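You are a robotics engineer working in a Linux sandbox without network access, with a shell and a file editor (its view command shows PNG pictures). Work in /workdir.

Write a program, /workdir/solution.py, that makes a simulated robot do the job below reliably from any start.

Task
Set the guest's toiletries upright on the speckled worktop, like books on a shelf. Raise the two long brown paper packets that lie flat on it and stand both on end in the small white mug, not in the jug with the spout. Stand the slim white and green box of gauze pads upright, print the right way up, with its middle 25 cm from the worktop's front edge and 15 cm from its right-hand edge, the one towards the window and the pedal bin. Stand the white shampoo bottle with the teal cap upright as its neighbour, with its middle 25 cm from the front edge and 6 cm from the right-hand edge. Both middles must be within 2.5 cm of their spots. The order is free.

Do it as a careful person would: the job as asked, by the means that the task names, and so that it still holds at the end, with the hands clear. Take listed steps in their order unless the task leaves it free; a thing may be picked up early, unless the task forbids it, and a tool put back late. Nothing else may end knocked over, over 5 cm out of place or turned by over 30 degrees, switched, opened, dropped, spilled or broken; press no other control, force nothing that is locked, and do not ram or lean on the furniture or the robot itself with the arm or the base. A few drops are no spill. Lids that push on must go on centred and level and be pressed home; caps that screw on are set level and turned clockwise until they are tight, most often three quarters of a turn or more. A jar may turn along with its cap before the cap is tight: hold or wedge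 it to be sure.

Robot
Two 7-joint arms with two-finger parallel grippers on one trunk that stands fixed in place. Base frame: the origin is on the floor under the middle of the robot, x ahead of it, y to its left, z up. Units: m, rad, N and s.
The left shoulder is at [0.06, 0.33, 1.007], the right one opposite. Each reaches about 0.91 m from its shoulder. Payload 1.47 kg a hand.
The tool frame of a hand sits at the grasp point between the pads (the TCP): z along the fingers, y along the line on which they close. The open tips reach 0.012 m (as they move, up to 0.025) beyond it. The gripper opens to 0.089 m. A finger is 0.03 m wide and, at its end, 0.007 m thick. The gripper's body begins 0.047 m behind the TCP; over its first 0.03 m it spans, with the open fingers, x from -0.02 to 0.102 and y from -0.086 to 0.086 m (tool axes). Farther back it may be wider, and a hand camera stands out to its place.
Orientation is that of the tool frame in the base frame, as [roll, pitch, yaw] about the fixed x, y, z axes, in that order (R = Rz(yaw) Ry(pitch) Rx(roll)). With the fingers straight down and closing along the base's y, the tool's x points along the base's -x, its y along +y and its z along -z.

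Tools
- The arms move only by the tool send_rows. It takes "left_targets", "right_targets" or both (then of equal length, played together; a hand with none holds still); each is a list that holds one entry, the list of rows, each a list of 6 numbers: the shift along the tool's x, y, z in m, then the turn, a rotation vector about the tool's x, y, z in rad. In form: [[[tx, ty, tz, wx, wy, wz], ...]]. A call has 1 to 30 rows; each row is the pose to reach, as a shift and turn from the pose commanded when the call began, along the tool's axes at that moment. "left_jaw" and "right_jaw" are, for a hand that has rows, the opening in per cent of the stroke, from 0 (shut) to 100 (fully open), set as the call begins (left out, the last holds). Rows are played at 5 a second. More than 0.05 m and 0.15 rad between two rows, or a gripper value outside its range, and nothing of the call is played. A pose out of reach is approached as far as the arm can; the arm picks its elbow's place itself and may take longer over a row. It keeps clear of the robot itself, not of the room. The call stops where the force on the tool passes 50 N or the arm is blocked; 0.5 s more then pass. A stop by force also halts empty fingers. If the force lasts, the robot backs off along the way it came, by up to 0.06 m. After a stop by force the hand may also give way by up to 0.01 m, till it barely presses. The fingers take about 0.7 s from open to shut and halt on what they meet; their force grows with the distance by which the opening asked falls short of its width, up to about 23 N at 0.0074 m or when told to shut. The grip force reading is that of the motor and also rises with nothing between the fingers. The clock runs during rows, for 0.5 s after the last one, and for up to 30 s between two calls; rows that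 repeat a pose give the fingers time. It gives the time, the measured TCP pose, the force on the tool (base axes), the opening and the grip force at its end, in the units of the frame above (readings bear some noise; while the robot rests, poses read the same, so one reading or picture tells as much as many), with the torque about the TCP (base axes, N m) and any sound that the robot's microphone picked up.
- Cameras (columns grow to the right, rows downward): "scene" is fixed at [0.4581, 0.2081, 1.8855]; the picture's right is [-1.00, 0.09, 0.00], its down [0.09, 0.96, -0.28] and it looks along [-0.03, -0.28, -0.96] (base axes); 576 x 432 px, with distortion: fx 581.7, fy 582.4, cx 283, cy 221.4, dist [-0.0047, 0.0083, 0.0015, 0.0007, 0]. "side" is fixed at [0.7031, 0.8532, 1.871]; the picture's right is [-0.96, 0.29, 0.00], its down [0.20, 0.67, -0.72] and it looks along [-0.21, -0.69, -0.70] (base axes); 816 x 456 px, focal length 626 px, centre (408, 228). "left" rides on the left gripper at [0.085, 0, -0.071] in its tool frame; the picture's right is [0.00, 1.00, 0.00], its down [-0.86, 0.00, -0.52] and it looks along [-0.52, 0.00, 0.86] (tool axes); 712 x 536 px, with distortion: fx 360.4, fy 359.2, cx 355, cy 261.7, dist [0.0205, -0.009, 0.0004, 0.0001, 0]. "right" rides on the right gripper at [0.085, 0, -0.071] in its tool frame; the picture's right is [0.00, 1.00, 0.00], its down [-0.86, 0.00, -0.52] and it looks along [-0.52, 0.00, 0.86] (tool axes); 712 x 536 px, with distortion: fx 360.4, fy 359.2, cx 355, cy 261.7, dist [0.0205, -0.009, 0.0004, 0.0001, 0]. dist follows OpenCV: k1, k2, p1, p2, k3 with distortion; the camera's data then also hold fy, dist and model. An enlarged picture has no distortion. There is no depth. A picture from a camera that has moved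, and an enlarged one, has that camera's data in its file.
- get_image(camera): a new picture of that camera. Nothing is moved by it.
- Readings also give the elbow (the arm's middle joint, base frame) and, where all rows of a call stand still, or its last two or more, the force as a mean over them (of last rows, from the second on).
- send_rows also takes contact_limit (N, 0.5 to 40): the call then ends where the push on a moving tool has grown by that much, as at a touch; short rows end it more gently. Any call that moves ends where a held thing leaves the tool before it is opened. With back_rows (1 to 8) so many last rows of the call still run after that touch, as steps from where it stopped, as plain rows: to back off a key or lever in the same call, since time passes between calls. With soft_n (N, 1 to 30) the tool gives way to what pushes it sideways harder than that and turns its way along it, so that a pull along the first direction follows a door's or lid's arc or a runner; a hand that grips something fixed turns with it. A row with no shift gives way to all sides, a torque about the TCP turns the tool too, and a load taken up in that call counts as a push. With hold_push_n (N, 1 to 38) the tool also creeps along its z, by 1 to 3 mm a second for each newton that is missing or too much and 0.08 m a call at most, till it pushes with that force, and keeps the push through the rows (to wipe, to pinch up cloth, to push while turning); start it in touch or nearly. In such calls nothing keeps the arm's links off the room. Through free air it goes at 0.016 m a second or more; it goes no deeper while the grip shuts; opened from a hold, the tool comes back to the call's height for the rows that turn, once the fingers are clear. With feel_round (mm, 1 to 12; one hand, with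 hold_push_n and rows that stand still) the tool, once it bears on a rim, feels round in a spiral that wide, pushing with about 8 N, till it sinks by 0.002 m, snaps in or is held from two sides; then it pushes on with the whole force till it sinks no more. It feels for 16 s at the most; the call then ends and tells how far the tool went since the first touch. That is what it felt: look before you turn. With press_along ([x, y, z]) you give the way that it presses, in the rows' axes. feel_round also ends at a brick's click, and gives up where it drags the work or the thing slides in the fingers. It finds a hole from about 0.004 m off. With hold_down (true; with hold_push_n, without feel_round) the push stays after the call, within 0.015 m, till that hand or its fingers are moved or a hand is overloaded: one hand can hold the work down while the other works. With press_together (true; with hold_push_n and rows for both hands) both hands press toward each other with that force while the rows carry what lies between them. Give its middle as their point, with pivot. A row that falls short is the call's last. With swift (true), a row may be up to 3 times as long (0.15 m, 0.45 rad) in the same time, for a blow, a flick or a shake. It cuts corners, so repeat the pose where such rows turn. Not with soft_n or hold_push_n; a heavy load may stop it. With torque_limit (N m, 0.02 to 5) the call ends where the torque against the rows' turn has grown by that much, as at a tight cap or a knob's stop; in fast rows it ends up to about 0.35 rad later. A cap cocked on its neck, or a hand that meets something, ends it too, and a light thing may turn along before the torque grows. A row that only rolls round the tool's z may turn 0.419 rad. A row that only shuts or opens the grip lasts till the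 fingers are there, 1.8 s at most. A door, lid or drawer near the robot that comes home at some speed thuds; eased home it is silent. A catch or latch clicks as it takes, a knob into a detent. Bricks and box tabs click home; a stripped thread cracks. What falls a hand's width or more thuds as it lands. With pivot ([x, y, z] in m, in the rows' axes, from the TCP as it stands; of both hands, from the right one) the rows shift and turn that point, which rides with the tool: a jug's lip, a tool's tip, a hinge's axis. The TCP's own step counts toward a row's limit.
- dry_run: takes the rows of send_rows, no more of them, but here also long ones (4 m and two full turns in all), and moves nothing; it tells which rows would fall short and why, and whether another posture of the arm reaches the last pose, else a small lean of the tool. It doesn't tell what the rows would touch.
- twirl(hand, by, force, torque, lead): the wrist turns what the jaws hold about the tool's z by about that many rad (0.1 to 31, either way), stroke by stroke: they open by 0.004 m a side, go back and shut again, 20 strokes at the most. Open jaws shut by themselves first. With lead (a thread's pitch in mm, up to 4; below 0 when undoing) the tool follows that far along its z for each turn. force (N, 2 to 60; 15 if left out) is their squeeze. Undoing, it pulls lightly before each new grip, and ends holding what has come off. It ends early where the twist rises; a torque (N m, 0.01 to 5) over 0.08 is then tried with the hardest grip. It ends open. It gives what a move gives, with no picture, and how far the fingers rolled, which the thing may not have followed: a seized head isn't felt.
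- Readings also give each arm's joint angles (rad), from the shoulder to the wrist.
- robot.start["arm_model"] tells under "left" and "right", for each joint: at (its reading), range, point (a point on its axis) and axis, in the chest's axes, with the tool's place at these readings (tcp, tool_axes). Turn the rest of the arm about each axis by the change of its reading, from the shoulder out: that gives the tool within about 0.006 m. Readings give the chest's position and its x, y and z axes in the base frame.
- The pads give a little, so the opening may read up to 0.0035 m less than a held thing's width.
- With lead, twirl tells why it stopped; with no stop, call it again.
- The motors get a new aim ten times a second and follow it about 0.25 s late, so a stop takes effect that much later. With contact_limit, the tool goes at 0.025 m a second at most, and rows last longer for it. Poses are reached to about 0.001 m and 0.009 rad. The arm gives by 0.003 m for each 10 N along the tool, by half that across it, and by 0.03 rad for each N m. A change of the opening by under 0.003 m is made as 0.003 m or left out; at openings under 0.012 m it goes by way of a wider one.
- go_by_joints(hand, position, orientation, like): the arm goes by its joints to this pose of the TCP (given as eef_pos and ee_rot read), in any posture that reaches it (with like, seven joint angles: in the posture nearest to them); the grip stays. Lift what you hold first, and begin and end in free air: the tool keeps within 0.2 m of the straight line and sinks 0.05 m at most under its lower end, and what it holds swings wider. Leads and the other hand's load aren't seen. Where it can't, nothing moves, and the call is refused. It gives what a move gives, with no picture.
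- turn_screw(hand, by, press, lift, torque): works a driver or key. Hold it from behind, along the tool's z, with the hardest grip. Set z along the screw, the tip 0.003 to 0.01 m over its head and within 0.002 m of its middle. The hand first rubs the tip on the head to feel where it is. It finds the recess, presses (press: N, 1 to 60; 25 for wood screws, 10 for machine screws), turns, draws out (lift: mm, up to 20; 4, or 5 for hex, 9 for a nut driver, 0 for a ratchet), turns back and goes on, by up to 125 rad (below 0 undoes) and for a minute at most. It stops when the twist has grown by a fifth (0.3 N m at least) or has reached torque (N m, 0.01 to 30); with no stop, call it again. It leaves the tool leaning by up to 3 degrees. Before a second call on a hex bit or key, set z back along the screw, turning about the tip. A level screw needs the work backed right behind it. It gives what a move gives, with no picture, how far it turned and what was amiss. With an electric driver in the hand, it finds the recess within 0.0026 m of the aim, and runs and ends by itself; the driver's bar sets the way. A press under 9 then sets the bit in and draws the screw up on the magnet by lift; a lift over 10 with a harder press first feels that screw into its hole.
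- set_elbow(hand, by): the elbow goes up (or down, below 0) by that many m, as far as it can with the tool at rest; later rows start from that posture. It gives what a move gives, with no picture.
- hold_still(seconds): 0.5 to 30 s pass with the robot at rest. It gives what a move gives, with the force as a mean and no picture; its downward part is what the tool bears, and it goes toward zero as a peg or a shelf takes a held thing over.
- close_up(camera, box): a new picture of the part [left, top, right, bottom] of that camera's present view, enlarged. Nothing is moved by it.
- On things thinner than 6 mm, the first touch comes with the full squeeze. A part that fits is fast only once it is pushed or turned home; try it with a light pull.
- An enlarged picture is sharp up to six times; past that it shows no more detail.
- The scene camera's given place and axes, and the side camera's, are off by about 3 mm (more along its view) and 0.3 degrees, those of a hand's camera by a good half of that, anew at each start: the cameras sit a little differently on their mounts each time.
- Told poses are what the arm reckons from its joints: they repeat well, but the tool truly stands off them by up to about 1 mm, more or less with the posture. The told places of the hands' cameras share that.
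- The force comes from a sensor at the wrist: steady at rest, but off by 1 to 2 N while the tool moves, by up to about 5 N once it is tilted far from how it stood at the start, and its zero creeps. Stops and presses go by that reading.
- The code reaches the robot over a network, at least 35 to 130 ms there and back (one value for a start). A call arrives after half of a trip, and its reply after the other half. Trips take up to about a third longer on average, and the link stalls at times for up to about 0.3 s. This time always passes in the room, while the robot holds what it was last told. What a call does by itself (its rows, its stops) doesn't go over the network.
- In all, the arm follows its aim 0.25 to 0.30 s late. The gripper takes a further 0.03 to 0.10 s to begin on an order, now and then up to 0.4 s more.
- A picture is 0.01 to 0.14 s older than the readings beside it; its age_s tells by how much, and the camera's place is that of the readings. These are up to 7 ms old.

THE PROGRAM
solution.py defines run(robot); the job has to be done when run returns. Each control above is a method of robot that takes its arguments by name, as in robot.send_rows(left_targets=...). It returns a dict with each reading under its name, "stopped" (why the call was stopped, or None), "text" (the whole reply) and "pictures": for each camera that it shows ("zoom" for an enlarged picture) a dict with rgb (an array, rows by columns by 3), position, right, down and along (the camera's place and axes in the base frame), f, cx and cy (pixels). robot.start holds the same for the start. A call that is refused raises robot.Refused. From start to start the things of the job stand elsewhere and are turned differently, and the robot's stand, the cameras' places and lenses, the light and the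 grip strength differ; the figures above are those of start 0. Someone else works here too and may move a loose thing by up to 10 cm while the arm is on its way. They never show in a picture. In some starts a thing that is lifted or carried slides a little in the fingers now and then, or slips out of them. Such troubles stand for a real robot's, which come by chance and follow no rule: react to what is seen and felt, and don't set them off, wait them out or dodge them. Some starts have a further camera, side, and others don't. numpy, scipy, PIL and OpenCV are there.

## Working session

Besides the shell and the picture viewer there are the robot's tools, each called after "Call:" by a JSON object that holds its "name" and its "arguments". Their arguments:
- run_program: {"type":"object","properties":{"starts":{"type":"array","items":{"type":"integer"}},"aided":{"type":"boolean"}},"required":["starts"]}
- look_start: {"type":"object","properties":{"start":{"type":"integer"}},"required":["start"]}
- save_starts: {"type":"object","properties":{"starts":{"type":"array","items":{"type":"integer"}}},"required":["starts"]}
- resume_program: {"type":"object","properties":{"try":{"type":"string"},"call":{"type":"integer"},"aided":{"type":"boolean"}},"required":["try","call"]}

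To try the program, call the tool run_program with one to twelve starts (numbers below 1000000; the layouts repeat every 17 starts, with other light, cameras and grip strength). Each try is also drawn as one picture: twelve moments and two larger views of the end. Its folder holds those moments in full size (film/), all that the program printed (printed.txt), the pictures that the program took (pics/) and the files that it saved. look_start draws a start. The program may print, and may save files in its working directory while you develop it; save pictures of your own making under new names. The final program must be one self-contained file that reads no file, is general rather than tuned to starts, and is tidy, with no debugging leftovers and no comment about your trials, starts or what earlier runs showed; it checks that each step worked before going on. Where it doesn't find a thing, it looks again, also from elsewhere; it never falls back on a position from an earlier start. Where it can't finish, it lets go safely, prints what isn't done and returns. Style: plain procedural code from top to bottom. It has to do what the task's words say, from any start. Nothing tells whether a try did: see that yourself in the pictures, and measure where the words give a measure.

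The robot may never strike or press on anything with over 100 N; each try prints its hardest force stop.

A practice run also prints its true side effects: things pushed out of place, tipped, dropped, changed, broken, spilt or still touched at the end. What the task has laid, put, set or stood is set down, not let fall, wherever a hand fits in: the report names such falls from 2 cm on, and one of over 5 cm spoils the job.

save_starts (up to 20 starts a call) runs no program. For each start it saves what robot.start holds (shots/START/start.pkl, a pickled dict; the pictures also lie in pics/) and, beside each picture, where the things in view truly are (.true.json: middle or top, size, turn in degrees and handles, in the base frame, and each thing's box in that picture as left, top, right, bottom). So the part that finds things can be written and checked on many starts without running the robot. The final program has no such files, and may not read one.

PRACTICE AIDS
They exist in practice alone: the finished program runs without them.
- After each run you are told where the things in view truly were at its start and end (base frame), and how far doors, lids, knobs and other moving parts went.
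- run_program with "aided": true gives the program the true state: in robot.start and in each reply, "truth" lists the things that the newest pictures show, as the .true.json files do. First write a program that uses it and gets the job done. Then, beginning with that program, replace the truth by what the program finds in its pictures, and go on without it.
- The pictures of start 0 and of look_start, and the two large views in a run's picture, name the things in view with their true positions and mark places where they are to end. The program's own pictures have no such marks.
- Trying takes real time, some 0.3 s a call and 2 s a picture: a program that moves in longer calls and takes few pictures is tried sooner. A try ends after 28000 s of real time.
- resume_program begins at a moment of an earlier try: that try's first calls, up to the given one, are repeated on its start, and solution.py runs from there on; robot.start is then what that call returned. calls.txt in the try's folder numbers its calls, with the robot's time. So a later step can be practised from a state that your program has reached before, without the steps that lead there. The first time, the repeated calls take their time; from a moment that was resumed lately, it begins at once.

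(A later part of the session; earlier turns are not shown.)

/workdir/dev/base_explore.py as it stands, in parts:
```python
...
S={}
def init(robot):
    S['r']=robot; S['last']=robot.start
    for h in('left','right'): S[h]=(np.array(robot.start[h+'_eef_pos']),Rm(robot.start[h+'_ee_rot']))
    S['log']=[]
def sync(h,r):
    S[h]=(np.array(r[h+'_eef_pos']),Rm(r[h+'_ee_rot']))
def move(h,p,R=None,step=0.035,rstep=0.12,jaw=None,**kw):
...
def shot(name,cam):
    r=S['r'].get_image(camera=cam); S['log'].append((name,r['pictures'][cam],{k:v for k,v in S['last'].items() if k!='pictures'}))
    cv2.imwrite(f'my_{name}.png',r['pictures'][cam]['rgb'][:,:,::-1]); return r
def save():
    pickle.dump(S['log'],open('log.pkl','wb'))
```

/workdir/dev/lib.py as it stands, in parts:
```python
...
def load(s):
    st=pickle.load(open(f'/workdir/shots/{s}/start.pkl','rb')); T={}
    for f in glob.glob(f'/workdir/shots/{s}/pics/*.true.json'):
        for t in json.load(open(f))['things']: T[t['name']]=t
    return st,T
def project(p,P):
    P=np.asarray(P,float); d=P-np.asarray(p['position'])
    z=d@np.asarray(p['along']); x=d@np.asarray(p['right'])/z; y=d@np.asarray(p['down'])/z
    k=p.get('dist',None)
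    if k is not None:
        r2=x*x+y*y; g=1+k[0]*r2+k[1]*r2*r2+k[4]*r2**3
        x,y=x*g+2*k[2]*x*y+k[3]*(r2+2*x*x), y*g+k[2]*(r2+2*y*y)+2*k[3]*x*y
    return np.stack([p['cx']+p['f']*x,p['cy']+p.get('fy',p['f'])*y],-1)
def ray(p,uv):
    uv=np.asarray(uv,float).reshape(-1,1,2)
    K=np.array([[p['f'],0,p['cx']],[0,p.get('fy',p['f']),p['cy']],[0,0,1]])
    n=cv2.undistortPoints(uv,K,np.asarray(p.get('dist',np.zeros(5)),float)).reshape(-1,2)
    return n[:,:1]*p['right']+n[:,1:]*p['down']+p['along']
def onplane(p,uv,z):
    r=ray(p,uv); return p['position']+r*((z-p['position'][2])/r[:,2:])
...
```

```bash
cd /workdir; ls runs/002_start0; head -48 runs/002_start0/printed.txt | cut -c1-420
```

```text
calls.txt
film
film.png
log.pkl
my_g1.png
my_g2.png
my_g3.png
my_g4.png
my_g5.png
my_g6.png
my_g7.png
my_s1.png
my_top1.png
my_top2.png
my_top3.png
pics
printed.txt
solution.py
dict_keys(['stopped', 'text', 'taken', 'pictures'])
taken
right -> [ 0.36 -0.25  1.15] at [0.3593, -0.25, 1.1501] [-3.142, 0.004, -3.142] q [1.295, -0.723, -0.6, 1.974, -0.394, 1.778, -2.409] open 0.0888 F [0.0, 0.0, 0.0] stop None [] t 1.3
left -> [0.38 0.35 1.2 ] at [0.3798, 0.3498, 1.1999] [-3.138, 0.002, 3.14] q [0.522, -0.475, -0.379, 1.77, -0.173, 1.812, -3.002] open 0.0888 F [0.1, 0.1, 0.5] stop None [] t 3.5
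time_s: 3.5
left_eef_pos: [0.3798, 0.3498, 1.1999]
left_ee_rot: [-3.138, 0.002, 3.14]
left_wrist_force: [0.1, 0.1, 0.5]
left_wrist_torque: [-0.01, 0.01, 0.0]
left_opening: 0.0888
left_grasp_force: 0.0
left_joint angles: [0.522, -0.475, -0.379, 1.77, -0.173, 1.812, -3.002]
left_elbow: [-0.0089, 0.3919, 1.2902]
right_eef_pos: [0.3601, -0.25, 1.15]
right_ee_rot: [-3.142, 0.002, -3.142]
right_wrist_force: [0.0, 0.1, -0.2]
right_wrist_torque: [-0.02, 0.0, 0.01]
right_opening: 0.0888
right_grasp_force: 0.1
right_joint angles: [1.295, -0.719, -0.604, 1.97, -0.393, 1.778, -2.41]
right_elbow: [0.045, -0.493, 1.2562]
left joints allow a turn about the tool's z of: [1.222, -6.283]
chest position: [-0.0001, -0.0002, 1.0069]
chest axes: [[1.0, 0.0, 0.0], [0.0, 1.0, 0.0001], [0.0, -0.0001, 1.0]]
right -> [ 0.4 -0.2  1.2] at [0.4003, -0.1993, 1.2003] [-3.14, 0.002, 1.568] q [0.972, -0.325, -0.449, 1.649, -0.141, 1.785, -1.054] open 0.0888 F [0.1, -0.4, -0.1] stop None [] t 7.0
right -> [ 0.47 -0.12  1.16] at [0.4704, -0.1192, 1.1596] [-3.14, -0.543, -0.005] q [0.627, -0.396, -0.019, 2.063, -0.358, 1.044, 0.726] open 0.0888 F [0.7, -0.6, -0.9] stop None [] t 10.4
right -> [0.47 0.05 1.16] at [0.4707, 0.049, 1.1599] [-3.14, -0.543, -0.002] q [0.689, 0.003, 0.213, 1.646, -0.454, 1.175, 1.014] open 0.0888 F [0.7, -0.5, -0.7] stop None [] t 12.9
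right -> [ 0.53 -0.06  1.  ] at [0.5293, -0.0596, 0.9992] [-3.14, -0.541, -0.002] q [0.531, -0.054, 0.065, 2.178, -0.515, 0.618, 0.96] open 0.0888 F [0.6, -0.4, -0.7] stop None [] t 15.6
right -> [ 0.5  -0.15  1.03] at [0.5003, -0.1499, 1.0299] [3.142, -0.002, -0.003] q [0.456, -0.012, -0.066, 1.874, -0.002, 1.279, 0.393] open 0.0888 F [0.1, -0.3, -0.4] stop None [] t 17.5
{'stopped': None, 'text': 'every row is in reach', 'every row is in reach': '', 'pictures': {}}
left -> [0.5  0.12 1.17] at [0.4797, 0.1592, 1.1755] [-2.964, 0.869, 1.958] q [2.808, -1.979, -0.159, 1.943, -1.492, 2.119, -3.06] open 0.0888 F [0.1, 1.3, -0.7] stop None [] t 21.9
right -> [ 0.5  -0.15  1.03] at [0.5001, -0.1495, 1.0297] [3.138, 0.0, 1.574] q [0.447, -0.014, -0.056, 1.876, -0.002, 1.276, -1.183] open 0.0888 F [-0.2, 0.0, -0.4] stop None [] t 25.5
right -> [ 0.5  -0.15  1.03] at [0.5002, -0.1499, 1.0296] [3.14, 0.0, -1.927] q [2.71, -1.656, -0.742, 1.738, -1.513, 2.402, -3.061] open 0.0888 F [-0.2, -0.2, 0.0] stop None [] t 33.0
left -> [0.5  0.   1.06] at [0.4794, 0.1379, 1.1513] [-2.951, 0.864, 1.969] q [2.693, -2.021, -0.321, 2.011, -1.454, 1.979, -3.063] open 0.0888 F [0.2, 1.7, -0.8] stop None [] t 34.2
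right -> [ 0.5  -0.15  1.03] at [0.5, -0.1499, 1.0295] [3.141, -0.002, -1.929] q [2.71, -1.655, -0.744, 1.738, -1.513, 2.402, -3.06] open 0.0389 F [0.3, 0.0, -0.1] stop None [] t 36.1
right -> [ 0.5  -0.15  1.03] at [0.5, -0.1499, 1.0295] [3.141, -0.002, -1.929] q [2.71, -1.655, -0.744, 1.738, -1.513, 2.402, -3.06] open 0.0389 F [0.1, 0.0, -0.2] stop None [] t 37.1
right -> [ 0.5  -0.15  1.03] at [0.5, -0.1499, 1.0295] [3.141, -0.002, -1.929] q [2.71, -1.655, -0.744, 1.738, -1.513, 2.402, -3.06] open 0.0888 F [0.1, 0.1, -0.2] stop None [] t 39.0
left -> [0.45 0.35 1.2 ] at [0.3797, 0.4255, 1.3358] [3.049, -0.08, -2.979] q [2.346, -0.562, -0.925, 0.536, -1.351, 2.782, -2.782] open 0.0888 F [0.0, -0.2, 0.2] stop None [] t 43.7
right -> [ 0.57 -0.03  0.82] at [0.5004, -0.1507, 1.0274] [3.14, 0.0, -1.927] q [2.768, -1.714, -0.674, 1.744, -1.583, 2.475, -3.06] open 0.0888 F [-0.1, 0.0, -0.5] stop None [] t 44.5
right -> [ 0.57 -0.03  0.77] at [0.5003, -0.1514, 0.9861] [-3.141, -0.004, -1.937] q [2.637, -1.731, -0.824, 1.843, -1.534, 2.334, -3.056] open 0.0888 F [-0.3, 0.0, 0.0] stop None [] t 47.0
[0.5004, -0.1514, 0.986] [-0.3, -0.1, 0.0]
right -> [ 0.57 -0.03  0.82] at [0.5004, -0.1518, 1.0362] [3.133, -0.002, -1.936] q [2.698, -1.623, -0.756, 1.714, -1.482, 2.386, -3.058] open 0.0621 F [0.2, 0.1, -0.5] stop None [] t 49.7
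right -> [ 0.57 -0.03  0.77] at [0.5007, -0.1514, 0.9859] [3.133, -0.002, -1.936] q [2.628, -1.723, -0.834, 1.838, -1.52, 2.321, -3.06] open 0.0621 F [0.2, 0.1, -0.2] stop None [] t 52.3
[0.5007, -0.1513, 0.9861] [0.2, 0.1, -0.1]
right -> [ 0.57 -0.03  0.82] at [0.5001, -0.1512, 1.0357] [3.133, -0.002, -1.936] q [2.695, -1.621, -0.759, 1.716, -1.478, 2.382, -3.058] open 0.0389 F [0.0, -0.3, -0.1] stop None [] t 55.0
right -> [ 0.57 -0.03  0.77] at [0.5002, -0.1518, 0.9857] [3.133, -0.004, -1.936] q [2.625, -1.721, -0.836, 1.838, -1.517, 2.318, -3.06] open 0.0389 F [0.1, -0.4, 0.1] stop None [] t 57.6
[0.5, -0.1517, 0.9858] [0.1, -0.2, 0.1]
right -> [ 0.57 -0.03  0.82] at [0.5006, -0.1513, 1.0356] [3.133, -0.002, -1.936] q [2.695, -1.62, -0.761, 1.714, -1.478, 2.381, -3.06] open 0.0181 F [-0.1, -0.3, 0.0] stop None [] t 60.3
```

```bash
cd /workdir/runs/002_start0; python3 -c "
import cv2,numpy as np
r=lambda n: cv2.imread('my_%s.png'%n)
g=lambda a:(255*(a/255.)**0.7).astype('uint8')
cv2.imwrite('/workdir/dev/v.png',g(np.vstack([np.hstack([r('top1'),r('top3')]),np.hstack([r('g1'),r('g2')])])))"
```

```text
(no output)
```

View /workdir/dev/v.png

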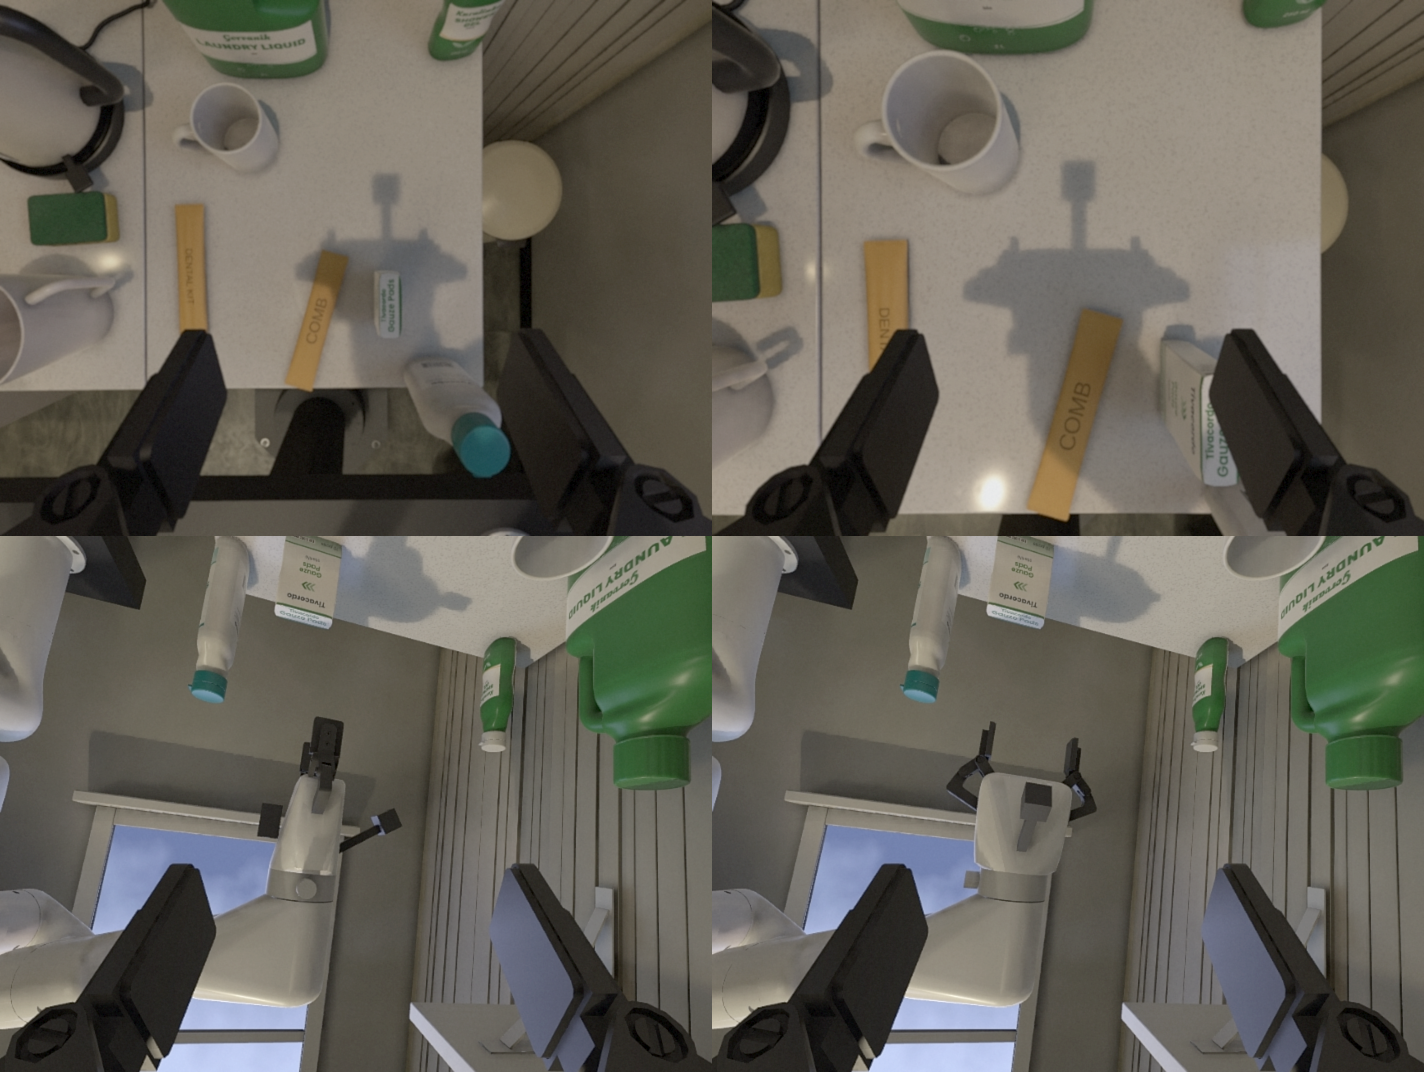

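```bash
cd /workdir/dev; cat >> lib.py <<'E'
from scipy.spatial.transform import Rotation as Rot
def Rm(rpy): return Rot.from_euler('xyz',rpy).as_matrix()
def plane_view(p,o,u,v,u0,u1,v0,v1,res,grid=0.02,gamma=0.6):
    us=np.arange(u0,u1,res); vs=np.arange(v1,v0,-res)
    U,V=np.meshgrid(us,vs)
    P=np.asarray(o)+U[...,None]*np.asarray(u)+V[...,None]*np.asarray(v)
    uv=project(p,P).astype(np.float32)
    im=cv2.remap(p['rgb'],uv[...,0],uv[...,1],cv2.INTER_CUBIC)
    im=(255*(im/255.)**gamma).astype('uint8')[:,:,::-1].copy()
    if grid:
        ov=im.copy()
        for k in range(int(np.ceil(u0/grid)),int(u1/grid)+1):
            x=int((k*grid-u0)/res); cv2.line(ov,(x,0),(x,len(vs)),(0,0,255) if k==0 else (0,255,255),1); cv2.putText(im,str(round(k*grid*1000)),(x+1,10),0,0.33,(0,255,0),1)
        for k in range(int(np.ceil(v0/grid)),int(v1/grid)+1):
            y=int((v1-k*grid)/res); cv2.line(ov,(0,y),(len(us),y),(0,0,255) if k==0 else (0,255,255),1); cv2.putText(im,str(round(k*grid*1000)),(0,y-1),0,0.33,(0,255,0),1)
        im=cv2.addWeighted(im,0.8,ov,0.2,0)
    return im
E
cat > t2.py <<'E'
from lib import *
L={n:(p,r) for n,p,r in pickle.load(open('../runs/002_start0/log.pkl','rb'))}
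ims=[]
p,_=L['g1']; o=np.array([0.5,-0.15,1.03])
ims.append(plane_view(p,o,[1,0,0],[0,0,1],-0.2,0.14,-0.04,0.36,0.0006))
p,_=L['g2']
ims.append(plane_view(p,o,[1,0,0],[0,0,1],-0.12,0.12,-0.04,0.36,0.0006))
p,r=L['g5']; R=Rm(r['right_ee_rot'])
ims.append(plane_view(p,r['right_eef_pos'],R[:,1],[0,0,1],-0.1,0.1,-0.04,0.36,0.0006))
p,_=L['g1']
ims.append(plane_view(p,[0.356,-0.22,0.77],[1,0,0],[0,0,1],-0.06,0.06,-0.04,0.36,0.0006))
cv2.imwrite('v.png',np.hstack(ims))
E
python3 t2.py
```

```text
(no output)
```

View /workdir/dev/v.png

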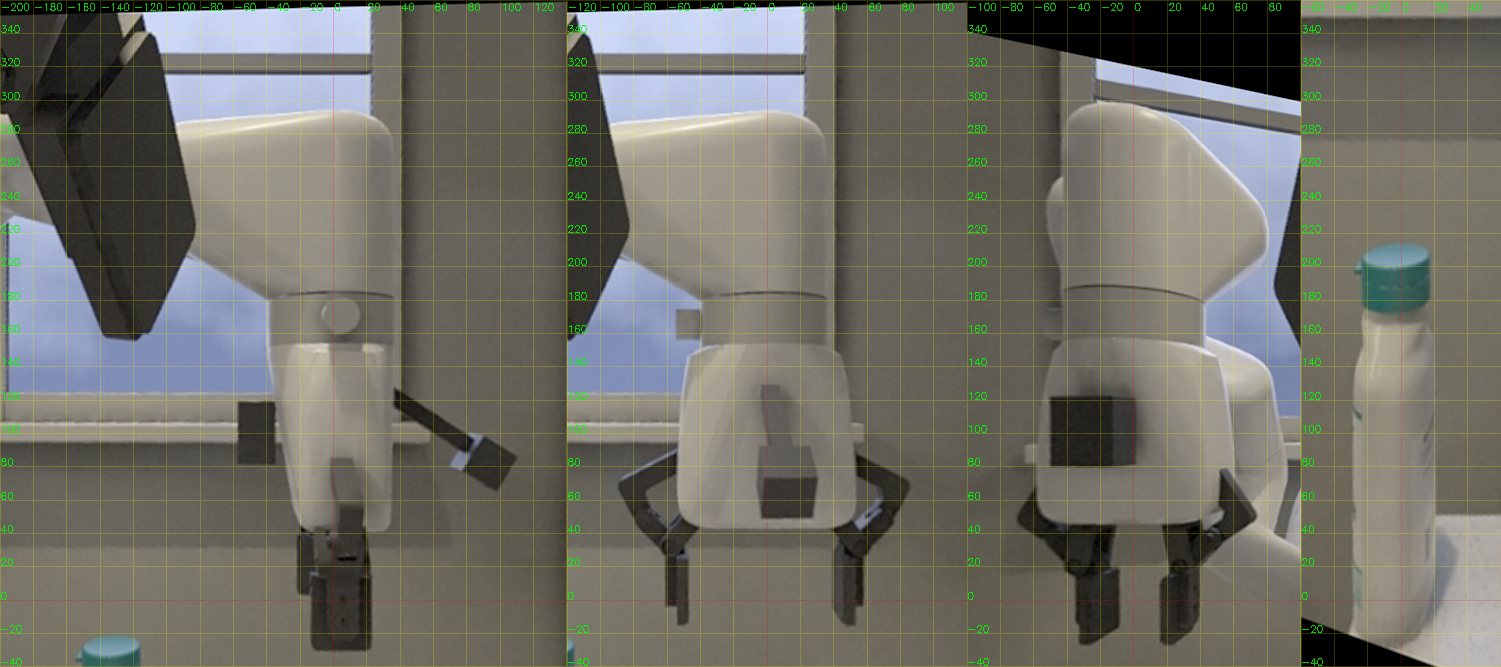

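```bash
cd /workdir/dev; cat > t3.py <<'E'
from lib import *
st,T=load(0); M=st['arm_model']['right']; ch=np.array(st['chest position'])
at=np.array(M['at']); pt=np.array(M['point'])+ch; ax=np.array(M['axis']); ax/=np.linalg.norm(ax,axis=1)[:,None]
tcp=np.array(M['tcp'])+ch; TA=np.array(M['tool_axes']).T
def fk(q):
    R=np.eye(3); t=np.zeros(3); P=[];A=[]
    for i in range(7):
        P.append(R@pt[i]+t); A.append(R@ax[i])
        r=Rot.from_rotvec(ax[i]*(q[i]-at[i])).as_matrix()
        t=R@(pt[i]-r@pt[i])+t; R=R@r
    return R@tcp+t,R@TA,np.array(P),np.array(A)
def frame(z,x):
    z=np.array(z,float); z/=np.linalg.norm(z); x=np.array(x,float); x-=z*(x@z); x/=np.linalg.norm(x)
    return np.stack([x,np.cross(z,x),z],1)
def track(q,p1,R1,n=30):
    p0,R0,_,_=fk(q); rv=Rot.from_matrix(R0.T@R1).as_rotvec()
    for t in np.arange(1,n+1)/n:
        for it in range(2):
            p,R,P,A=fk(q); e=np.r_[p0+(p1-p0)*t-p,Rot.from_matrix(R0@Rot.from_rotvec(rv*t).as_matrix()@R.T).as_rotvec()]
            J=np.vstack([np.cross(A,p-P).T,A.T]); q=q+np.linalg.pinv(J)@e
    return q
D=frame([0,0,-1],[-1,0,0]); a=np.radians(31); V=frame([np.sin(a),0,-np.cos(a)],[1,0,0]); F=frame([0,0,-1],[1,0,0])
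seq=[([0.36,-0.25,1.15],D,[1.295,-0.719,-0.604,1.97,-0.393,1.778,-2.41]),([0.4,-0.2,1.2],frame([0,0,-1],[0,1,0]),[0.972,-0.325,-0.449,1.649,-0.141,1.785,-1.054]),
([0.47,-0.12,1.16],V,[0.627,-0.396,-0.019,2.063,-0.358,1.044,0.726]),([0.47,0.05,1.16],V,[0.689,0.003,0.213,1.646,-0.454,1.175,1.014]),([0.53,-0.06,1.0],V,[0.531,-0.054,0.065,2.178,-0.515,0.618,0.96]),([0.5,-0.15,1.03],F,[0.456,-0.012,-0.066,1.874,-0.002,1.279,0.393]),([0.5,-0.15,1.03],frame([0,0,-1],[0,1,0]),[0.447,-0.014,-0.056,1.876,-0.002,1.276,-1.183])]
q=at.copy()
np.set_printoptions(precision=3,suppress=True)
for p,R,qq in seq:
    q=track(q,np.array(p),R); print(q-qq, fk(np.array(qq))[0]-p); q=np.array(qq)
p,R,P,A=fk(np.zeros(7)); print(p,R,P,A,sep='\n')
L={n:(p,r) for n,p,r in pickle.load(open('../runs/002_start0/log.pkl','rb'))}
# right wall from the top view: floor line and sill
p=L['top1'][0]; print('wall foot',onplane(p,[[531,250],[531,340]],0.0),onplane(p,[[520,250],[520,340]],0.0)); print('platform edge',onplane(p,[[300,502],[300,476]],0.74), onplane(p,[[300,476]],0.70))
p=L['g1'][0]
for y in(-0.6,-0.65,-0.7,-0.75):
    r=ray(p,[[75,795-536],[370,825-536],[440,700-536]]); print(y,p['position']+r*((y-p['position'][1])/r[:,1:2]))
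E
python3 t3.py
```

```text
[ 0.012 -0.004 -0.005 -0.001 -0.004  0.004  0.006] [ 0. -0.  0.]
[ 0.018 -0.006 -0.013  0.004 -0.008 -0.     0.001] [0.    0.001 0.001]
[ 0.006 -0.001 -0.005 -0.    -0.     0.002 -0.005] [ 0.  0. -0.]
[ 0.027  0.003 -0.024 -0.005 -0.001  0.003 -0.001] [ 0.    -0.001 -0.   ]
[ 0.014  0.002 -0.013 -0.004  0.001  0.005 -0.002] [-0.  0. -0.]
[ 0.01   0.    -0.011 -0.002  0.001  0.002 -0.004] [-0.  0. -0.]
[ 0.016  0.003 -0.018 -0.004  0.001  0.005  0.001] [-0.     0.001  0.   ]
[-0.041 -0.33   1.889]
[[-1.  0. -0.]
 [-0. -1. -0.]
 [-0. -0.  1.]]
[[ 0.06  -0.33   1.007]
 [ 0.06  -0.33   1.007]
 [ 0.06  -0.33   1.3  ]
 [ 0.112 -0.33   1.3  ]
 [ 0.035 -0.33   1.642]
 [ 0.035 -0.33   1.642]
 [-0.041 -0.33   1.739]]
[[ 0.  0.  1.]
 [-0.  1.  0.]
 [-0. -0.  1.]
 [ 0.  1.  0.]
 [-0. -0.  1.]
 [ 0.  1.  0.]
 [-0. -0.  1.]]
wall foot [[ 0.541 -0.729  0.   ]
 [ 0.226 -0.728  0.   ]] [[ 0.541 -0.691  0.   ]
 [ 0.226 -0.69   0.   ]]
platform edge [[ 0.157 -0.038  0.74 ]
 [ 0.194 -0.038  0.74 ]] [[ 0.17  -0.032  0.7  ]]
-0.6 [[ 0.065 -0.6    1.104]
 [ 0.702 -0.6    1.083]
 [ 0.861 -0.6    0.715]]
-0.65 [[ 0.043 -0.65   1.101]
 [ 0.716 -0.65   1.079]
 [ 0.885 -0.65   0.69 ]]
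-0.7 [[ 0.021 -0.7    1.098]
 [ 0.731 -0.7    1.075]
 [ 0.909 -0.7    0.664]]
-0.75 [[-0.002 -0.75   1.095]
 [ 0.746 -0.75   1.07 ]
 [ 0.933 -0.75   0.639]]
```

```bash
cd /workdir; cat dev/base_explore.py > solution.py; cat >> solution.py <<'E'
def tip(o): return 0.012+np.sqrt(0.055**2-(o/2-0.009)**2)-0.042
def grip(j,h='right'):
    r=S['r'].send_rows(**{h+'_targets':[[[0]*6]*5],h+'_jaw':j}); S['last']=r
    print('grip',j,r[h+'_opening'],r[h+'_grasp_force'],r[h+'_wrist_force'],r['stopped'],r['time_s'],r.get('sound'))
    return r
def run(robot):
    init(robot)
    D=frame([0,0,-1],[-1,0,0]); F=frame([0,0,-1],[1,0,0])
    r=robot.go_by_joints(hand='left',position=[0.36,0.40,1.2],orientation=[3.1416,0,-0.8],like=[0,0,0,1.8,0,1.6,0]); print(r['text']); sync('left',r)
    move('right',[0.40,-0.2,1.2],frame([0,0,-1],[0,1,0]))
    move('right',[0.5,0.0,1.1],F)
    a=np.radians(45); A=frame([np.sin(a),0,-np.cos(a)],[1,0,0])
    for R,j in((F,44),(F,70),(A,44)):
        move('right',[0.54,0.0,0.81],R,jaw=j)
        move('right',[0.54,0.0,0.78],R,step=0.003,contact_limit=3)
        r=robot.hold_still(seconds=0.5); print('touch',r['right_eef_pos'],r['right_wrist_force'],tip(j*0.000888))
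    move('right',[0.5,0.03,0.92],A,jaw=70)
    d=np.array([1,0.035,0]); d/=np.linalg.norm(d)
    A=frame(d*np.sin(a)+[0,0,-np.cos(a)],d)
    g=np.array([0.489,0.103,0.77])-d*(0.0425+0.0057)+[0,0,0.0286]
    move('right',g+[0,0,0.08],A); shot('pre','right')
    move('right',g+[0,0,0.02],A); shot('pre2','right')
    move('right',g,A,step=0.005,contact_limit=4)
    grip(38); shot('held0','right')
    move('right',g+[0,0,0.05],A); shot('held1','right'); print(robot.hold_still(seconds=1)['text'])
    move('right',[0.52,0.04,1.03],A)
    move('right',[0.52,0.04,1.03],A@Rot.from_rotvec([0,0,-np.pi/2]).as_matrix())
    I=frame([1,0,-1],[-1,0,-1])
    move('right',[0.56,0.024,1.03],I); shot('held2','right'); shot('held2s','side');shot('held2l','left')
    move('right',[0.667-0.022,0.024,1.03],I); shot('held3','right')
    move('right',[0.667-0.022,0.024,0.94],I); shot('held4','right')
    move('right',[0.667-0.022,0.024,0.90],I,step=0.003,contact_limit=2); shot('held5','right')
    print(robot.hold_still(seconds=1)['text'])
    grip(70); move('right',S['right'][0]-I[:,2]*0.1,I); shot('held6','right'); shot('held6l','left')
    move('right',[0.48,-0.1,1.1],frame([0,0,-1],[0,1,0]))
    # box
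    move('right',[0.46,-0.155,1.0],F,jaw=60); shot('box0','right')
    move('right',[0.46,-0.155,0.87],F)
    for j in(30,28,24): grip(j)
    move('right',[0.46,-0.155,0.89],F); shot('box1','right'); print(robot.hold_still(seconds=1)['right_wrist_force'])
    move('right',[0.586,-0.142,0.89],F)
    move('right',[0.586,-0.142,0.86],F,step=0.003,contact_limit=2); grip(60)
    move('right',[0.586,-0.142,1.02],F)
    B=frame([0,0,-1],[0,1,0])
    move('right',[0.356,-0.22,1.04],B,jaw=100); shot('bot0','right')
    for z in(0.99,0.965,0.95,0.939):
        move('right',[0.356,-0.22,z],B,contact_limit=4); grip(0)
        if z>0.94: grip(100)
    move('right',[0.356,-0.22,0.96],B); shot('bot1','right'); print(robot.hold_still(seconds=1)['text'])
    move('right',[0.45,-0.232,0.96],F)
    move('right',[0.586,-0.232,0.96],F); shot('bot2','right')
    move('right',[0.586,-0.232,0.93],F,step=0.003,contact_limit=5); grip(100)
    move('right',[0.586,-0.232,1.02],F)
    move('right',[0.45,-0.2,1.1],F)
    save()
E
```

```text
(no output)
```

Call:
{"name": "run_program", "arguments": {"starts": [0]}}

```text
start 0: the program ran to its end; ended at 121 s after 77 calls; force stops 0; side effects: shampoo tipped; plasters tipped; shampoo on the floor; shampoo was dropped, not set down; picture: runs/003_start0/film.png
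truly, at the start (base frame, m): dental kit packet middle [0.489, 0.103, 0.776], turned 92.0 degrees; mug middle [0.664, 0.041, 0.817], turned 100.0 degrees; comb packet middle [0.428, -0.065, 0.774], turned -106.0 degrees; shampoo bottle middle [0.356, -0.22, 0.867], turned -90.0 degrees; wash cupboard worktop top [0.609, -0.062, 0.77], turned -90.0 degrees; box of gauze pads middle [0.46, -0.155, 0.822], turned 0.0 degrees; shampoo bottle flip lid middle [0.356, -0.22, 0.97], turned to -0.0 degrees (shut 0.0, open 150.0); white jug middle [0.45, 0.242, 0.843], turned -60.0 degrees; kettle lid middle [0.711, 0.279, 0.985], turned to -0.0 degrees (shut 0.0, open 82.0); shower gel bottle flip lid middle [0.8, -0.25, 0.95], turned to -0.0 degrees (shut 0.0, open 150.0); lid middle [0.8, 0.0, 1.036], turned -90.0 degrees
truly, at the end (base frame, m): dental kit packet middle [0.643, 0.024, 0.86], turned -90.0 degrees; mug middle [0.664, 0.041, 0.817], turned 100.0 degrees; comb packet middle [0.515, -0.112, 0.774], turned -105.0 degrees; shampoo bottle middle [-0.011, -0.362, 0.037], turned -46.0 degrees; wash cupboard worktop top [0.609, -0.062, 0.77], turned -90.0 degrees; box of gauze pads middle [0.584, -0.213, 0.783], turned -1.0 degrees; shower gel bottle flip lid middle [0.8, -0.25, 0.95], turned to -0.0 degrees (shut 0.0, open 150.0); white jug middle [0.45, 0.242, 0.843], turned -60.0 degrees; lid middle [0.8, 0.0, 1.036], turned -90.0 degrees; kettle lid middle [0.711, 0.279, 0.985], turned to -0.0 degrees (shut 0.0, open 82.0); shower gel bottle middle [0.8, -0.25, 0.858], turned -80.0 degrees
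truly, parts that move: shampoo bottle flip lid turns from 0 (shut) to 150 (open) degrees: -0 at the start, -0 to 0.1 on the way, 0.1 at the end; kettle lid turns from 0 (shut) to 82 (open) degrees: -0 at the start, -0 to -0 on the way, -0 at the end; shower gel bottle flip lid turns from 0 (shut) to 150 (open) degrees: -0 at the start, -0 to -0 on the way, -0 at the end; kettle switch turns from 0 (shut) to 14 (open) degrees: 0 at the start, 0 to 0 on the way, 0 at the end; wash cupboard drawer slides from 0 (shut) to 415 (open) mm: 0 at the start, 0 to 0 on the way, 0 at the end; top drawer unit drawer slides from 0 (shut) to 415 (open) mm: 0 at the start, 0 to 0 on the way, 0 at the end
5 ] at [0.3556, -0.2193, 0.9509] [-3.142, 0.002, 1.568] q [1.309, -0.773, -0.805, 2.536, -0.56, 1.255, -0.705] open 0.0888 F [0.0, -0.3, -0.1] stop None [] t 98.3
grip 0 0.0424 22.7 [0.2, -0.6, -0.1] None 100.4 None
grip 100 0.0888 0.1 [0.0, 0.0, -0.1] None 102.4 None
right -> [ 0.356 -0.22   0.939] at [0.3548, -0.2191, 0.9392] [-3.14, 0.002, 1.567] q [1.321, -0.775, -0.831, 2.56, -0.583, 1.229, -0.693] open 0.0888 F [0.3, -0.1, 0.1] stop None [] t 103.5
grip 0 0.0 18.3 [-0.1, -0.4, -0.2] None 105.7 None
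right -> [ 0.356 -0.22   0.96 ] at [0.3557, -0.2192, 0.9611] [-3.141, 0.002, 1.567] q [1.316, -0.787, -0.791, 2.513, -0.553, 1.288, -0.703] open 0.0 F [-0.4, 0.0, 0.1] stop None [] t 106.5
time_s: 108.2
left_eef_pos: [0.36, 0.4001, 1.1999]
left_ee_rot: [-3.138, -0.002, -0.801]
left_wrist_force: [0.0, 0.3, 0.1]
left_mean force: [-0.05, 0.16, 0.11]
left_wrist_torque: [-0.03, 0.01, 0.01]
left_opening: 0.0888
left_grasp_force: 0.1
left_joint angles: [0.625, -0.579, -0.503, 1.791, -0.279, 1.857, -0.688]
left_elbow: [-0.024, 0.4219, 1.277]
right_eef_pos: [0.3558, -0.2192, 0.9608]
right_ee_rot: [-3.141, 0.002, 1.567]
right_wrist_force: [-0.2, -0.1, 0.1]
right_mean force: [-0.27, -0.05, 0.06]
right_wrist_torque: [0.01, -0.03, 0.0]
right_opening: 0.0
right_grasp_force: 18.7
right_joint angles: [1.316, -0.785, -0.792, 2.513, -0.553, 1.288, -0.703]
right_elbow: [0.051, -0.5148, 1.2398]
chest position: [-0.0001, -0.0001, 1.0069]
chest axes: [[1.0, 0.0, 0.0], [0.0, 1.0, 0.0], [0.0, 0.0, 1.0]]
right -> [ 0.45  -0.232  0.96 ] at [0.4501, -0.2318, 0.9608] [3.142, 0.003, -0.005] q [1.098, -0.307, -0.787, 2.278, -0.243, 1.1, 0.452] open 0.0 F [0.2, -0.6, 0.0] stop None [] t 111.7
right -> [ 0.586 -0.232  0.96 ] at [0.5863, -0.2321, 0.9606] [-3.141, 0.005, -0.004] q [0.991, 0.353, -0.93, 1.766, 0.304, 1.182, -0.024] open 0.0 F [-0.1, -0.1, 0.5] stop None [] t 113.1
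right -> [ 0.586 -0.232  0.93 ] at [0.5862, -0.2316, 0.93] [-3.141, 0.004, -0.002] q [0.977, 0.379, -0.902, 1.824, 0.332, 1.103, -0.042] open 0.0 F [0.4, -0.3, -0.3] stop None [] t 115.9
grip 100 0.0883 0.0 [0.0, -0.3, -0.2] None 118.1 None
right -> [ 0.586 -0.232  1.02 ] at [0.5857, -0.2318, 1.0208] [-3.141, 0.004, -0.004] q [1.004, 0.311, -0.96, 1.637, 0.262, 1.333, 0.007] open 0.0883 F [-0.2, -0.3, -0.2] stop None [] t 119.3
right -> [ 0.45 -0.2   1.1 ] at [0.4503, -0.1999, 1.1009] [-3.142, 0.0, -0.004] q [1.251, -0.332, -0.768, 1.887, -0.229, 1.499, 0.532] open 0.0883 F [-0.3, -0.2, -0.1] stop None [] t 120.9
```

```bash
cd /workdir/runs/003_start0; grep -v -E '^(left_|chest|right_(ee|elbow|joint|wrist|open))' printed.txt | sed -E 's/ q \[[^]]*\]//' | head -72 | cut -c1-190
```

```text
time_s: 2.8
right_grasp_force: 0.0
right -> [ 0.4 -0.2  1.2] at [0.4003, -0.2, 1.2005] [3.14, -0.002, 1.565] open 0.0888 F [-0.4, -0.4, 0.0] stop None [] t 6.2
right -> [0.5 0.  1.1] at [0.5, 0.0003, 1.0999] [3.138, 0.0, -0.002] open 0.0888 F [0.2, -0.2, -0.7] stop None [] t 9.8
right -> [0.54 0.   0.81] at [0.5404, 0.0003, 0.8095] [3.141, -0.002, 0.0] open 0.0389 F [-0.3, 0.1, -0.2] stop None [] t 12.9
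right -> [0.54 0.   0.78] at [0.5396, 0.0007, 0.7996] [3.141, -0.002, 0.0] open 0.0389 F [-0.2, -0.2, -0.2] stop stopped in row 6 (right hand): the force on the tool changed by as much as wa
touch [0.5397, 0.0007, 0.7997] [-0.2, -0.3, 0.1] 0.02398141072628613
right -> [0.54 0.   0.81] at [0.5401, -0.0004, 0.8104] [3.141, -0.002, 0.0] open 0.0621 F [0.1, -0.3, 0.0] stop None [] t 17.1
right -> [0.54 0.   0.78] at [0.5407, -0.0003, 0.7996] [3.141, -0.003, 0.0] open 0.0621 F [0.2, 0.1, 0.3] stop stopped in row 6 (right hand): the force on the tool changed by as much as was 
touch [0.5407, -0.0003, 0.7997] [-0.2, -0.1, -0.2] 0.020373342156342962
right -> [0.54 0.   0.81] at [0.5397, 0.0002, 0.8099] [-3.14, -0.777, 0.002] open 0.0389 F [1.3, -0.1, -1.3] stop None [] t 22.6
right -> [0.54 0.   0.78] at [0.5401, -0.0009, 0.7977] [-3.14, -0.777, 0.002] open 0.0389 F [0.7, -0.4, -0.7] stop stopped in row 7 (right hand): the force on the tool changed by as much as 
touch [0.54, -0.0008, 0.7977] [0.9, -0.6, -0.9] 0.02398141072628613
right -> [0.5  0.03 0.92] at [0.4986, 0.0308, 0.9198] [-3.14, -0.786, -0.004] open 0.0621 F [1.1, -0.3, -1.2] stop None [] t 27.6
right -> [0.441 0.101 0.879] at [0.44, 0.1022, 0.8777] [3.142, -0.792, 0.032] open 0.0621 F [0.6, -0.2, -1.4] stop None [] t 28.9
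right -> [0.441 0.101 0.819] at [0.4414, 0.1024, 0.8179] [-3.14, -0.791, 0.03] open 0.0621 F [1.3, -0.6, -1.4] stop None [] t 30.0
right -> [0.441 0.101 0.799] at [0.4402, 0.1021, 0.7982] [-3.14, -0.791, 0.033] open 0.0621 F [0.9, -0.2, -1.0] stop None [] t 31.8
grip 38 0.0383 10.9 [0.8, -0.1, -1.2] None 33.8 None
right -> [0.441 0.101 0.849] at [0.4399, 0.1023, 0.8481] [3.142, -0.789, 0.035] open 0.0383 F [1.6, 0.0, -1.8] stop None [] t 34.9
time_s: 36.6
right_mean force: [1.01, 0.01, -1.38]
right_grasp_force: 11.1
right -> [0.52 0.04 1.03] at [0.5181, 0.0409, 1.0296] [3.142, -0.789, 0.035] open 0.0383 F [1.1, 0.0, -1.6] stop None [] t 38.5
right -> [0.52 0.04 1.03] at [0.5192, 0.0406, 1.0297] [2.349, 0.0, 1.6] open 0.0383 F [1.1, -0.4, -1.4] stop None [] t 42.1
right -> [0.56  0.024 1.03 ] at [0.5587, 0.0249, 1.0299] [-3.142, 0.789, 3.14] open 0.0383 F [0.9, 0.0, -1.3] stop None [] t 45.3
right -> [0.645 0.024 1.03 ] at [0.6445, 0.0253, 1.0297] [3.138, 0.787, 3.136] open 0.0383 F [0.6, 0.2, -1.0] stop None [] t 46.9
right -> [0.645 0.024 0.94 ] at [0.6445, 0.0244, 0.9407] [3.138, 0.791, 3.135] open 0.0383 F [0.9, -0.7, -0.7] stop None [] t 48.3
right -> [0.645 0.024 0.9  ] at [0.6442, 0.0248, 0.9229] [3.14, 0.789, 3.136] open 0.0383 F [1.0, 0.1, -0.5] stop stopped in row 8 (right hand): the force on the tool changed by as much as w
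time_s: 52.5
right_mean force: [0.85, -0.12, -1.01]
right_grasp_force: 11.2
grip 70 0.0616 0.1 [0.6, -0.3, 0.4] None 54.4 None
right -> [0.573 0.025 0.994] at [0.5737, 0.024, 0.9934] [-3.137, 0.782, -3.138] open 0.0616 F [1.0, -0.1, -1.4] stop None [] t 55.8
right -> [ 0.48 -0.1   1.1 ] at [0.4802, -0.1002, 1.1002] [-3.141, -0.002, 1.574] open 0.0616 F [-0.1, 0.1, -0.1] stop None [] t 59.6
right -> [ 0.46  -0.155  1.   ] at [0.4603, -0.1557, 1.0006] [-3.14, 0.001, 0.003] open 0.0537 F [-0.3, 0.0, -0.2] stop None [] t 63.6
right -> [ 0.46  -0.155  0.87 ] at [0.4602, -0.156, 0.87] [-3.14, 0.005, 0.002] open 0.0537 F [0.1, -0.1, 0.1] stop None [] t 65.1
grip 30 0.0267 0.1 [0.0, 0.0, 0.1] None 67.2 None
grip 28 0.0259 4.0 [-0.1, 0.0, 0.1] None 68.8 None
grip 24 0.0257 10.2 [0.1, -0.1, 0.1] None 70.6 None
right -> [ 0.46  -0.155  0.89 ] at [0.4599, -0.1552, 0.8899] [-3.14, 0.003, 0.003] open 0.0257 F [0.3, -0.2, -0.4] stop None [] t 71.4
[0.5, -0.3, -0.4]
right -> [ 0.586 -0.142  0.89 ] at [0.5868, -0.1419, 0.8901] [-3.142, -0.003, 0.004] open 0.0257 F [0.0, -0.2, -0.6] stop None [] t 74.7
right -> [ 0.586 -0.142  0.86 ] at [0.5866, -0.1427, 0.8779] [3.14, -0.002, 0.004] open 0.0257 F [0.1, -0.3, 0.1] stop stopped in row 7 (right hand): the force on the tool changed by as much
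grip 60 0.0532 0.0 [-0.1, -0.3, 0.2] None 78.6 None
right -> [ 0.586 -0.142  1.02 ] at [0.586, -0.1415, 1.0201] [-3.141, 0.002, 0.003] open 0.0529 F [-0.2, -0.4, -0.3] stop None [] t 80.2
right -> [ 0.356 -0.22   1.04 ] at [0.356, -0.22, 1.0405] [-3.14, 0.003, 1.568] open 0.0888 F [-0.4, -0.1, 0.0] stop None [] t 84.3
right -> [ 0.356 -0.22   0.99 ] at [0.3555, -0.2191, 0.9904] [-3.14, 0.002, 1.568] open 0.0888 F [0.0, -0.1, -0.4] stop None [] t 87.0
grip 0 0.0443 22.6 [-0.5, -0.5, -0.1] None 89.0 None
grip 100 0.0888 0.0 [-0.3, -0.5, -0.3] None 91.1 None
right -> [ 0.356 -0.22   0.965] at [0.3557, -0.2192, 0.9655] [-3.14, 0.002, 1.568] open 0.0888 F [0.1, -0.3, 0.2] stop None [] t 92.7
grip 0 0.044 23.1 [-0.1, -0.2, 0.2] None 95.1 None
grip 100 0.0888 0.0 [-0.1, -0.4, -0.1] None 97.1 None
right -> [ 0.356 -0.22   0.95 ] at [0.3556, -0.2193, 0.9509] [-3.142, 0.002, 1.568] open 0.0888 F [0.0, -0.3, -0.1] stop None [] t 98.3
grip 0 0.0424 22.7 [0.2, -0.6, -0.1] None 100.4 None
grip 100 0.0888 0.1 [0.0, 0.0, -0.1] None 102.4 None
right -> [ 0.356 -0.22   0.939] at [0.3548, -0.2191, 0.9392] [-3.14, 0.002, 1.567] open 0.0888 F [0.3, -0.1, 0.1] stop None [] t 103.5
grip 0 0.0 18.3 [-0.1, -0.4, -0.2] None 105.7 None
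right -> [ 0.356 -0.22   0.96 ] at [0.3557, -0.2192, 0.9611] [-3.141, 0.002, 1.567] open 0.0 F [-0.4, 0.0, 0.1] stop None [] t 106.5
time_s: 108.2
right_mean force: [-0.27, -0.05, 0.06]
right_grasp_force: 18.7
right -> [ 0.45  -0.232  0.96 ] at [0.4501, -0.2318, 0.9608] [3.142, 0.003, -0.005] open 0.0 F [0.2, -0.6, 0.0] stop None [] t 111.7
right -> [ 0.586 -0.232  0.96 ] at [0.5863, -0.2321, 0.9606] [-3.141, 0.005, -0.004] open 0.0 F [-0.1, -0.1, 0.5] stop None [] t 113.1
right -> [ 0.586 -0.232  0.93 ] at [0.5862, -0.2316, 0.93] [-3.141, 0.004, -0.002] open 0.0 F [0.4, -0.3, -0.3] stop None [] t 115.9
grip 100 0.0883 0.0 [0.0, -0.3, -0.2] None 118.1 None
right -> [ 0.586 -0.232  1.02 ] at [0.5857, -0.2318, 1.0208] [-3.141, 0.004, -0.004] open 0.0883 F [-0.2, -0.3, -0.2] stop None [] t 119.3
right -> [ 0.45 -0.2   1.1 ] at [0.4503, -0.1999, 1.1009] [-3.142, 0.0, -0.004] open 0.0883 F [-0.3, -0.2, -0.1] stop None [] t 120.9
```

View /workdir/runs/003_start0/film.png

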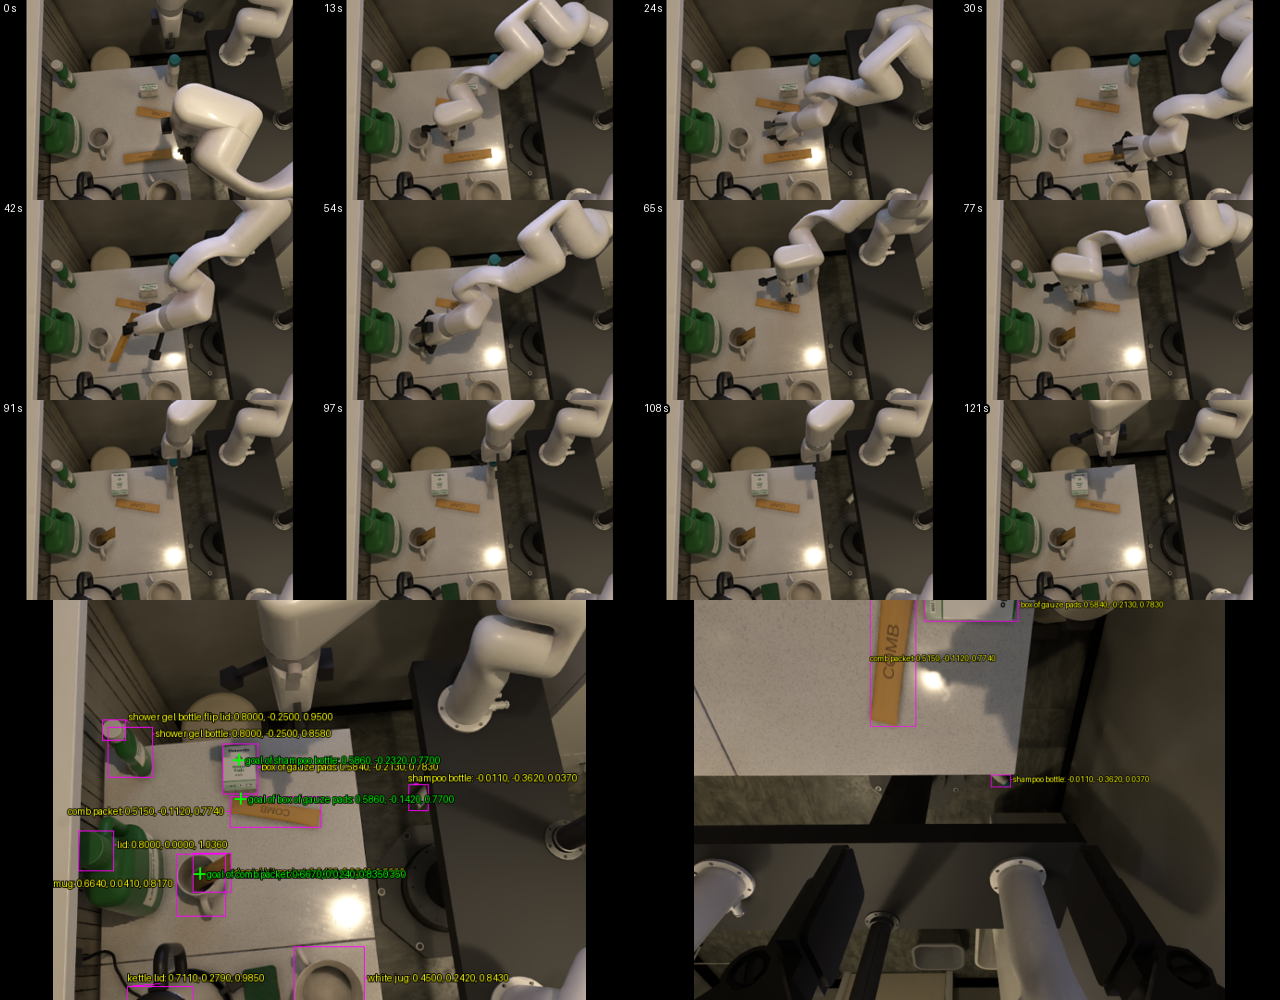

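```bash
cd /workdir/runs/003_start0; grep -m2 'stopped in' printed.txt | sed -E 's/.*stop stopped/stopped/'; sed -n '5,9p;60,70p' calls.txt | cut -c1-200; ls film; python3 -c "
import cv2,numpy as np
r=lambda n: cv2.resize(cv2.imread('my_%s.png'%n),(534,402))
g=lambda a:(255*(a/255.)**0.7).astype('uint8')
N=['pre','held1','held2','held3','held5','held6','held6l','box0','bot0']
cv2.imwrite('/workdir/dev/v.png',g(np.vstack([np.hstack([r(n) for n in N[i:i+3]]) for i in(0,3,6)])))"
```

```text
stopped in row 6 (right hand): the force on the tool changed by as much as was asked; the commanded pose now lies on the row's line, as far along as the tool got [] t 14.6
stopped in row 6 (right hand): the force on the tool changed by as much as was asked; the commanded pose now lies on the row's line, as far along as the tool got [] t 18.9
5 14.6 s send_rows
6 15.7 s hold_still
7 17.1 s send_rows
8 18.9 s send_rows
9 20.0 s hold_still
60 92.7 s send_rows
61 95.1 s send_rows
62 97.1 s send_rows
63 98.3 s send_rows
64 100.4 s send_rows
65 102.4 s send_rows
66 103.5 s send_rows
67 105.7 s send_rows
68 106.5 s send_rows
69 106.6 s get_image
70 108.2 s hold_still
00_0s.png
01_13s.png
02_24s.png
03_30s.png
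04_42s.png
05_54s.png
06_65s.png
07_77s.png
08_91s.png
09_97s.png
10_108s.png
11_121s.png
```

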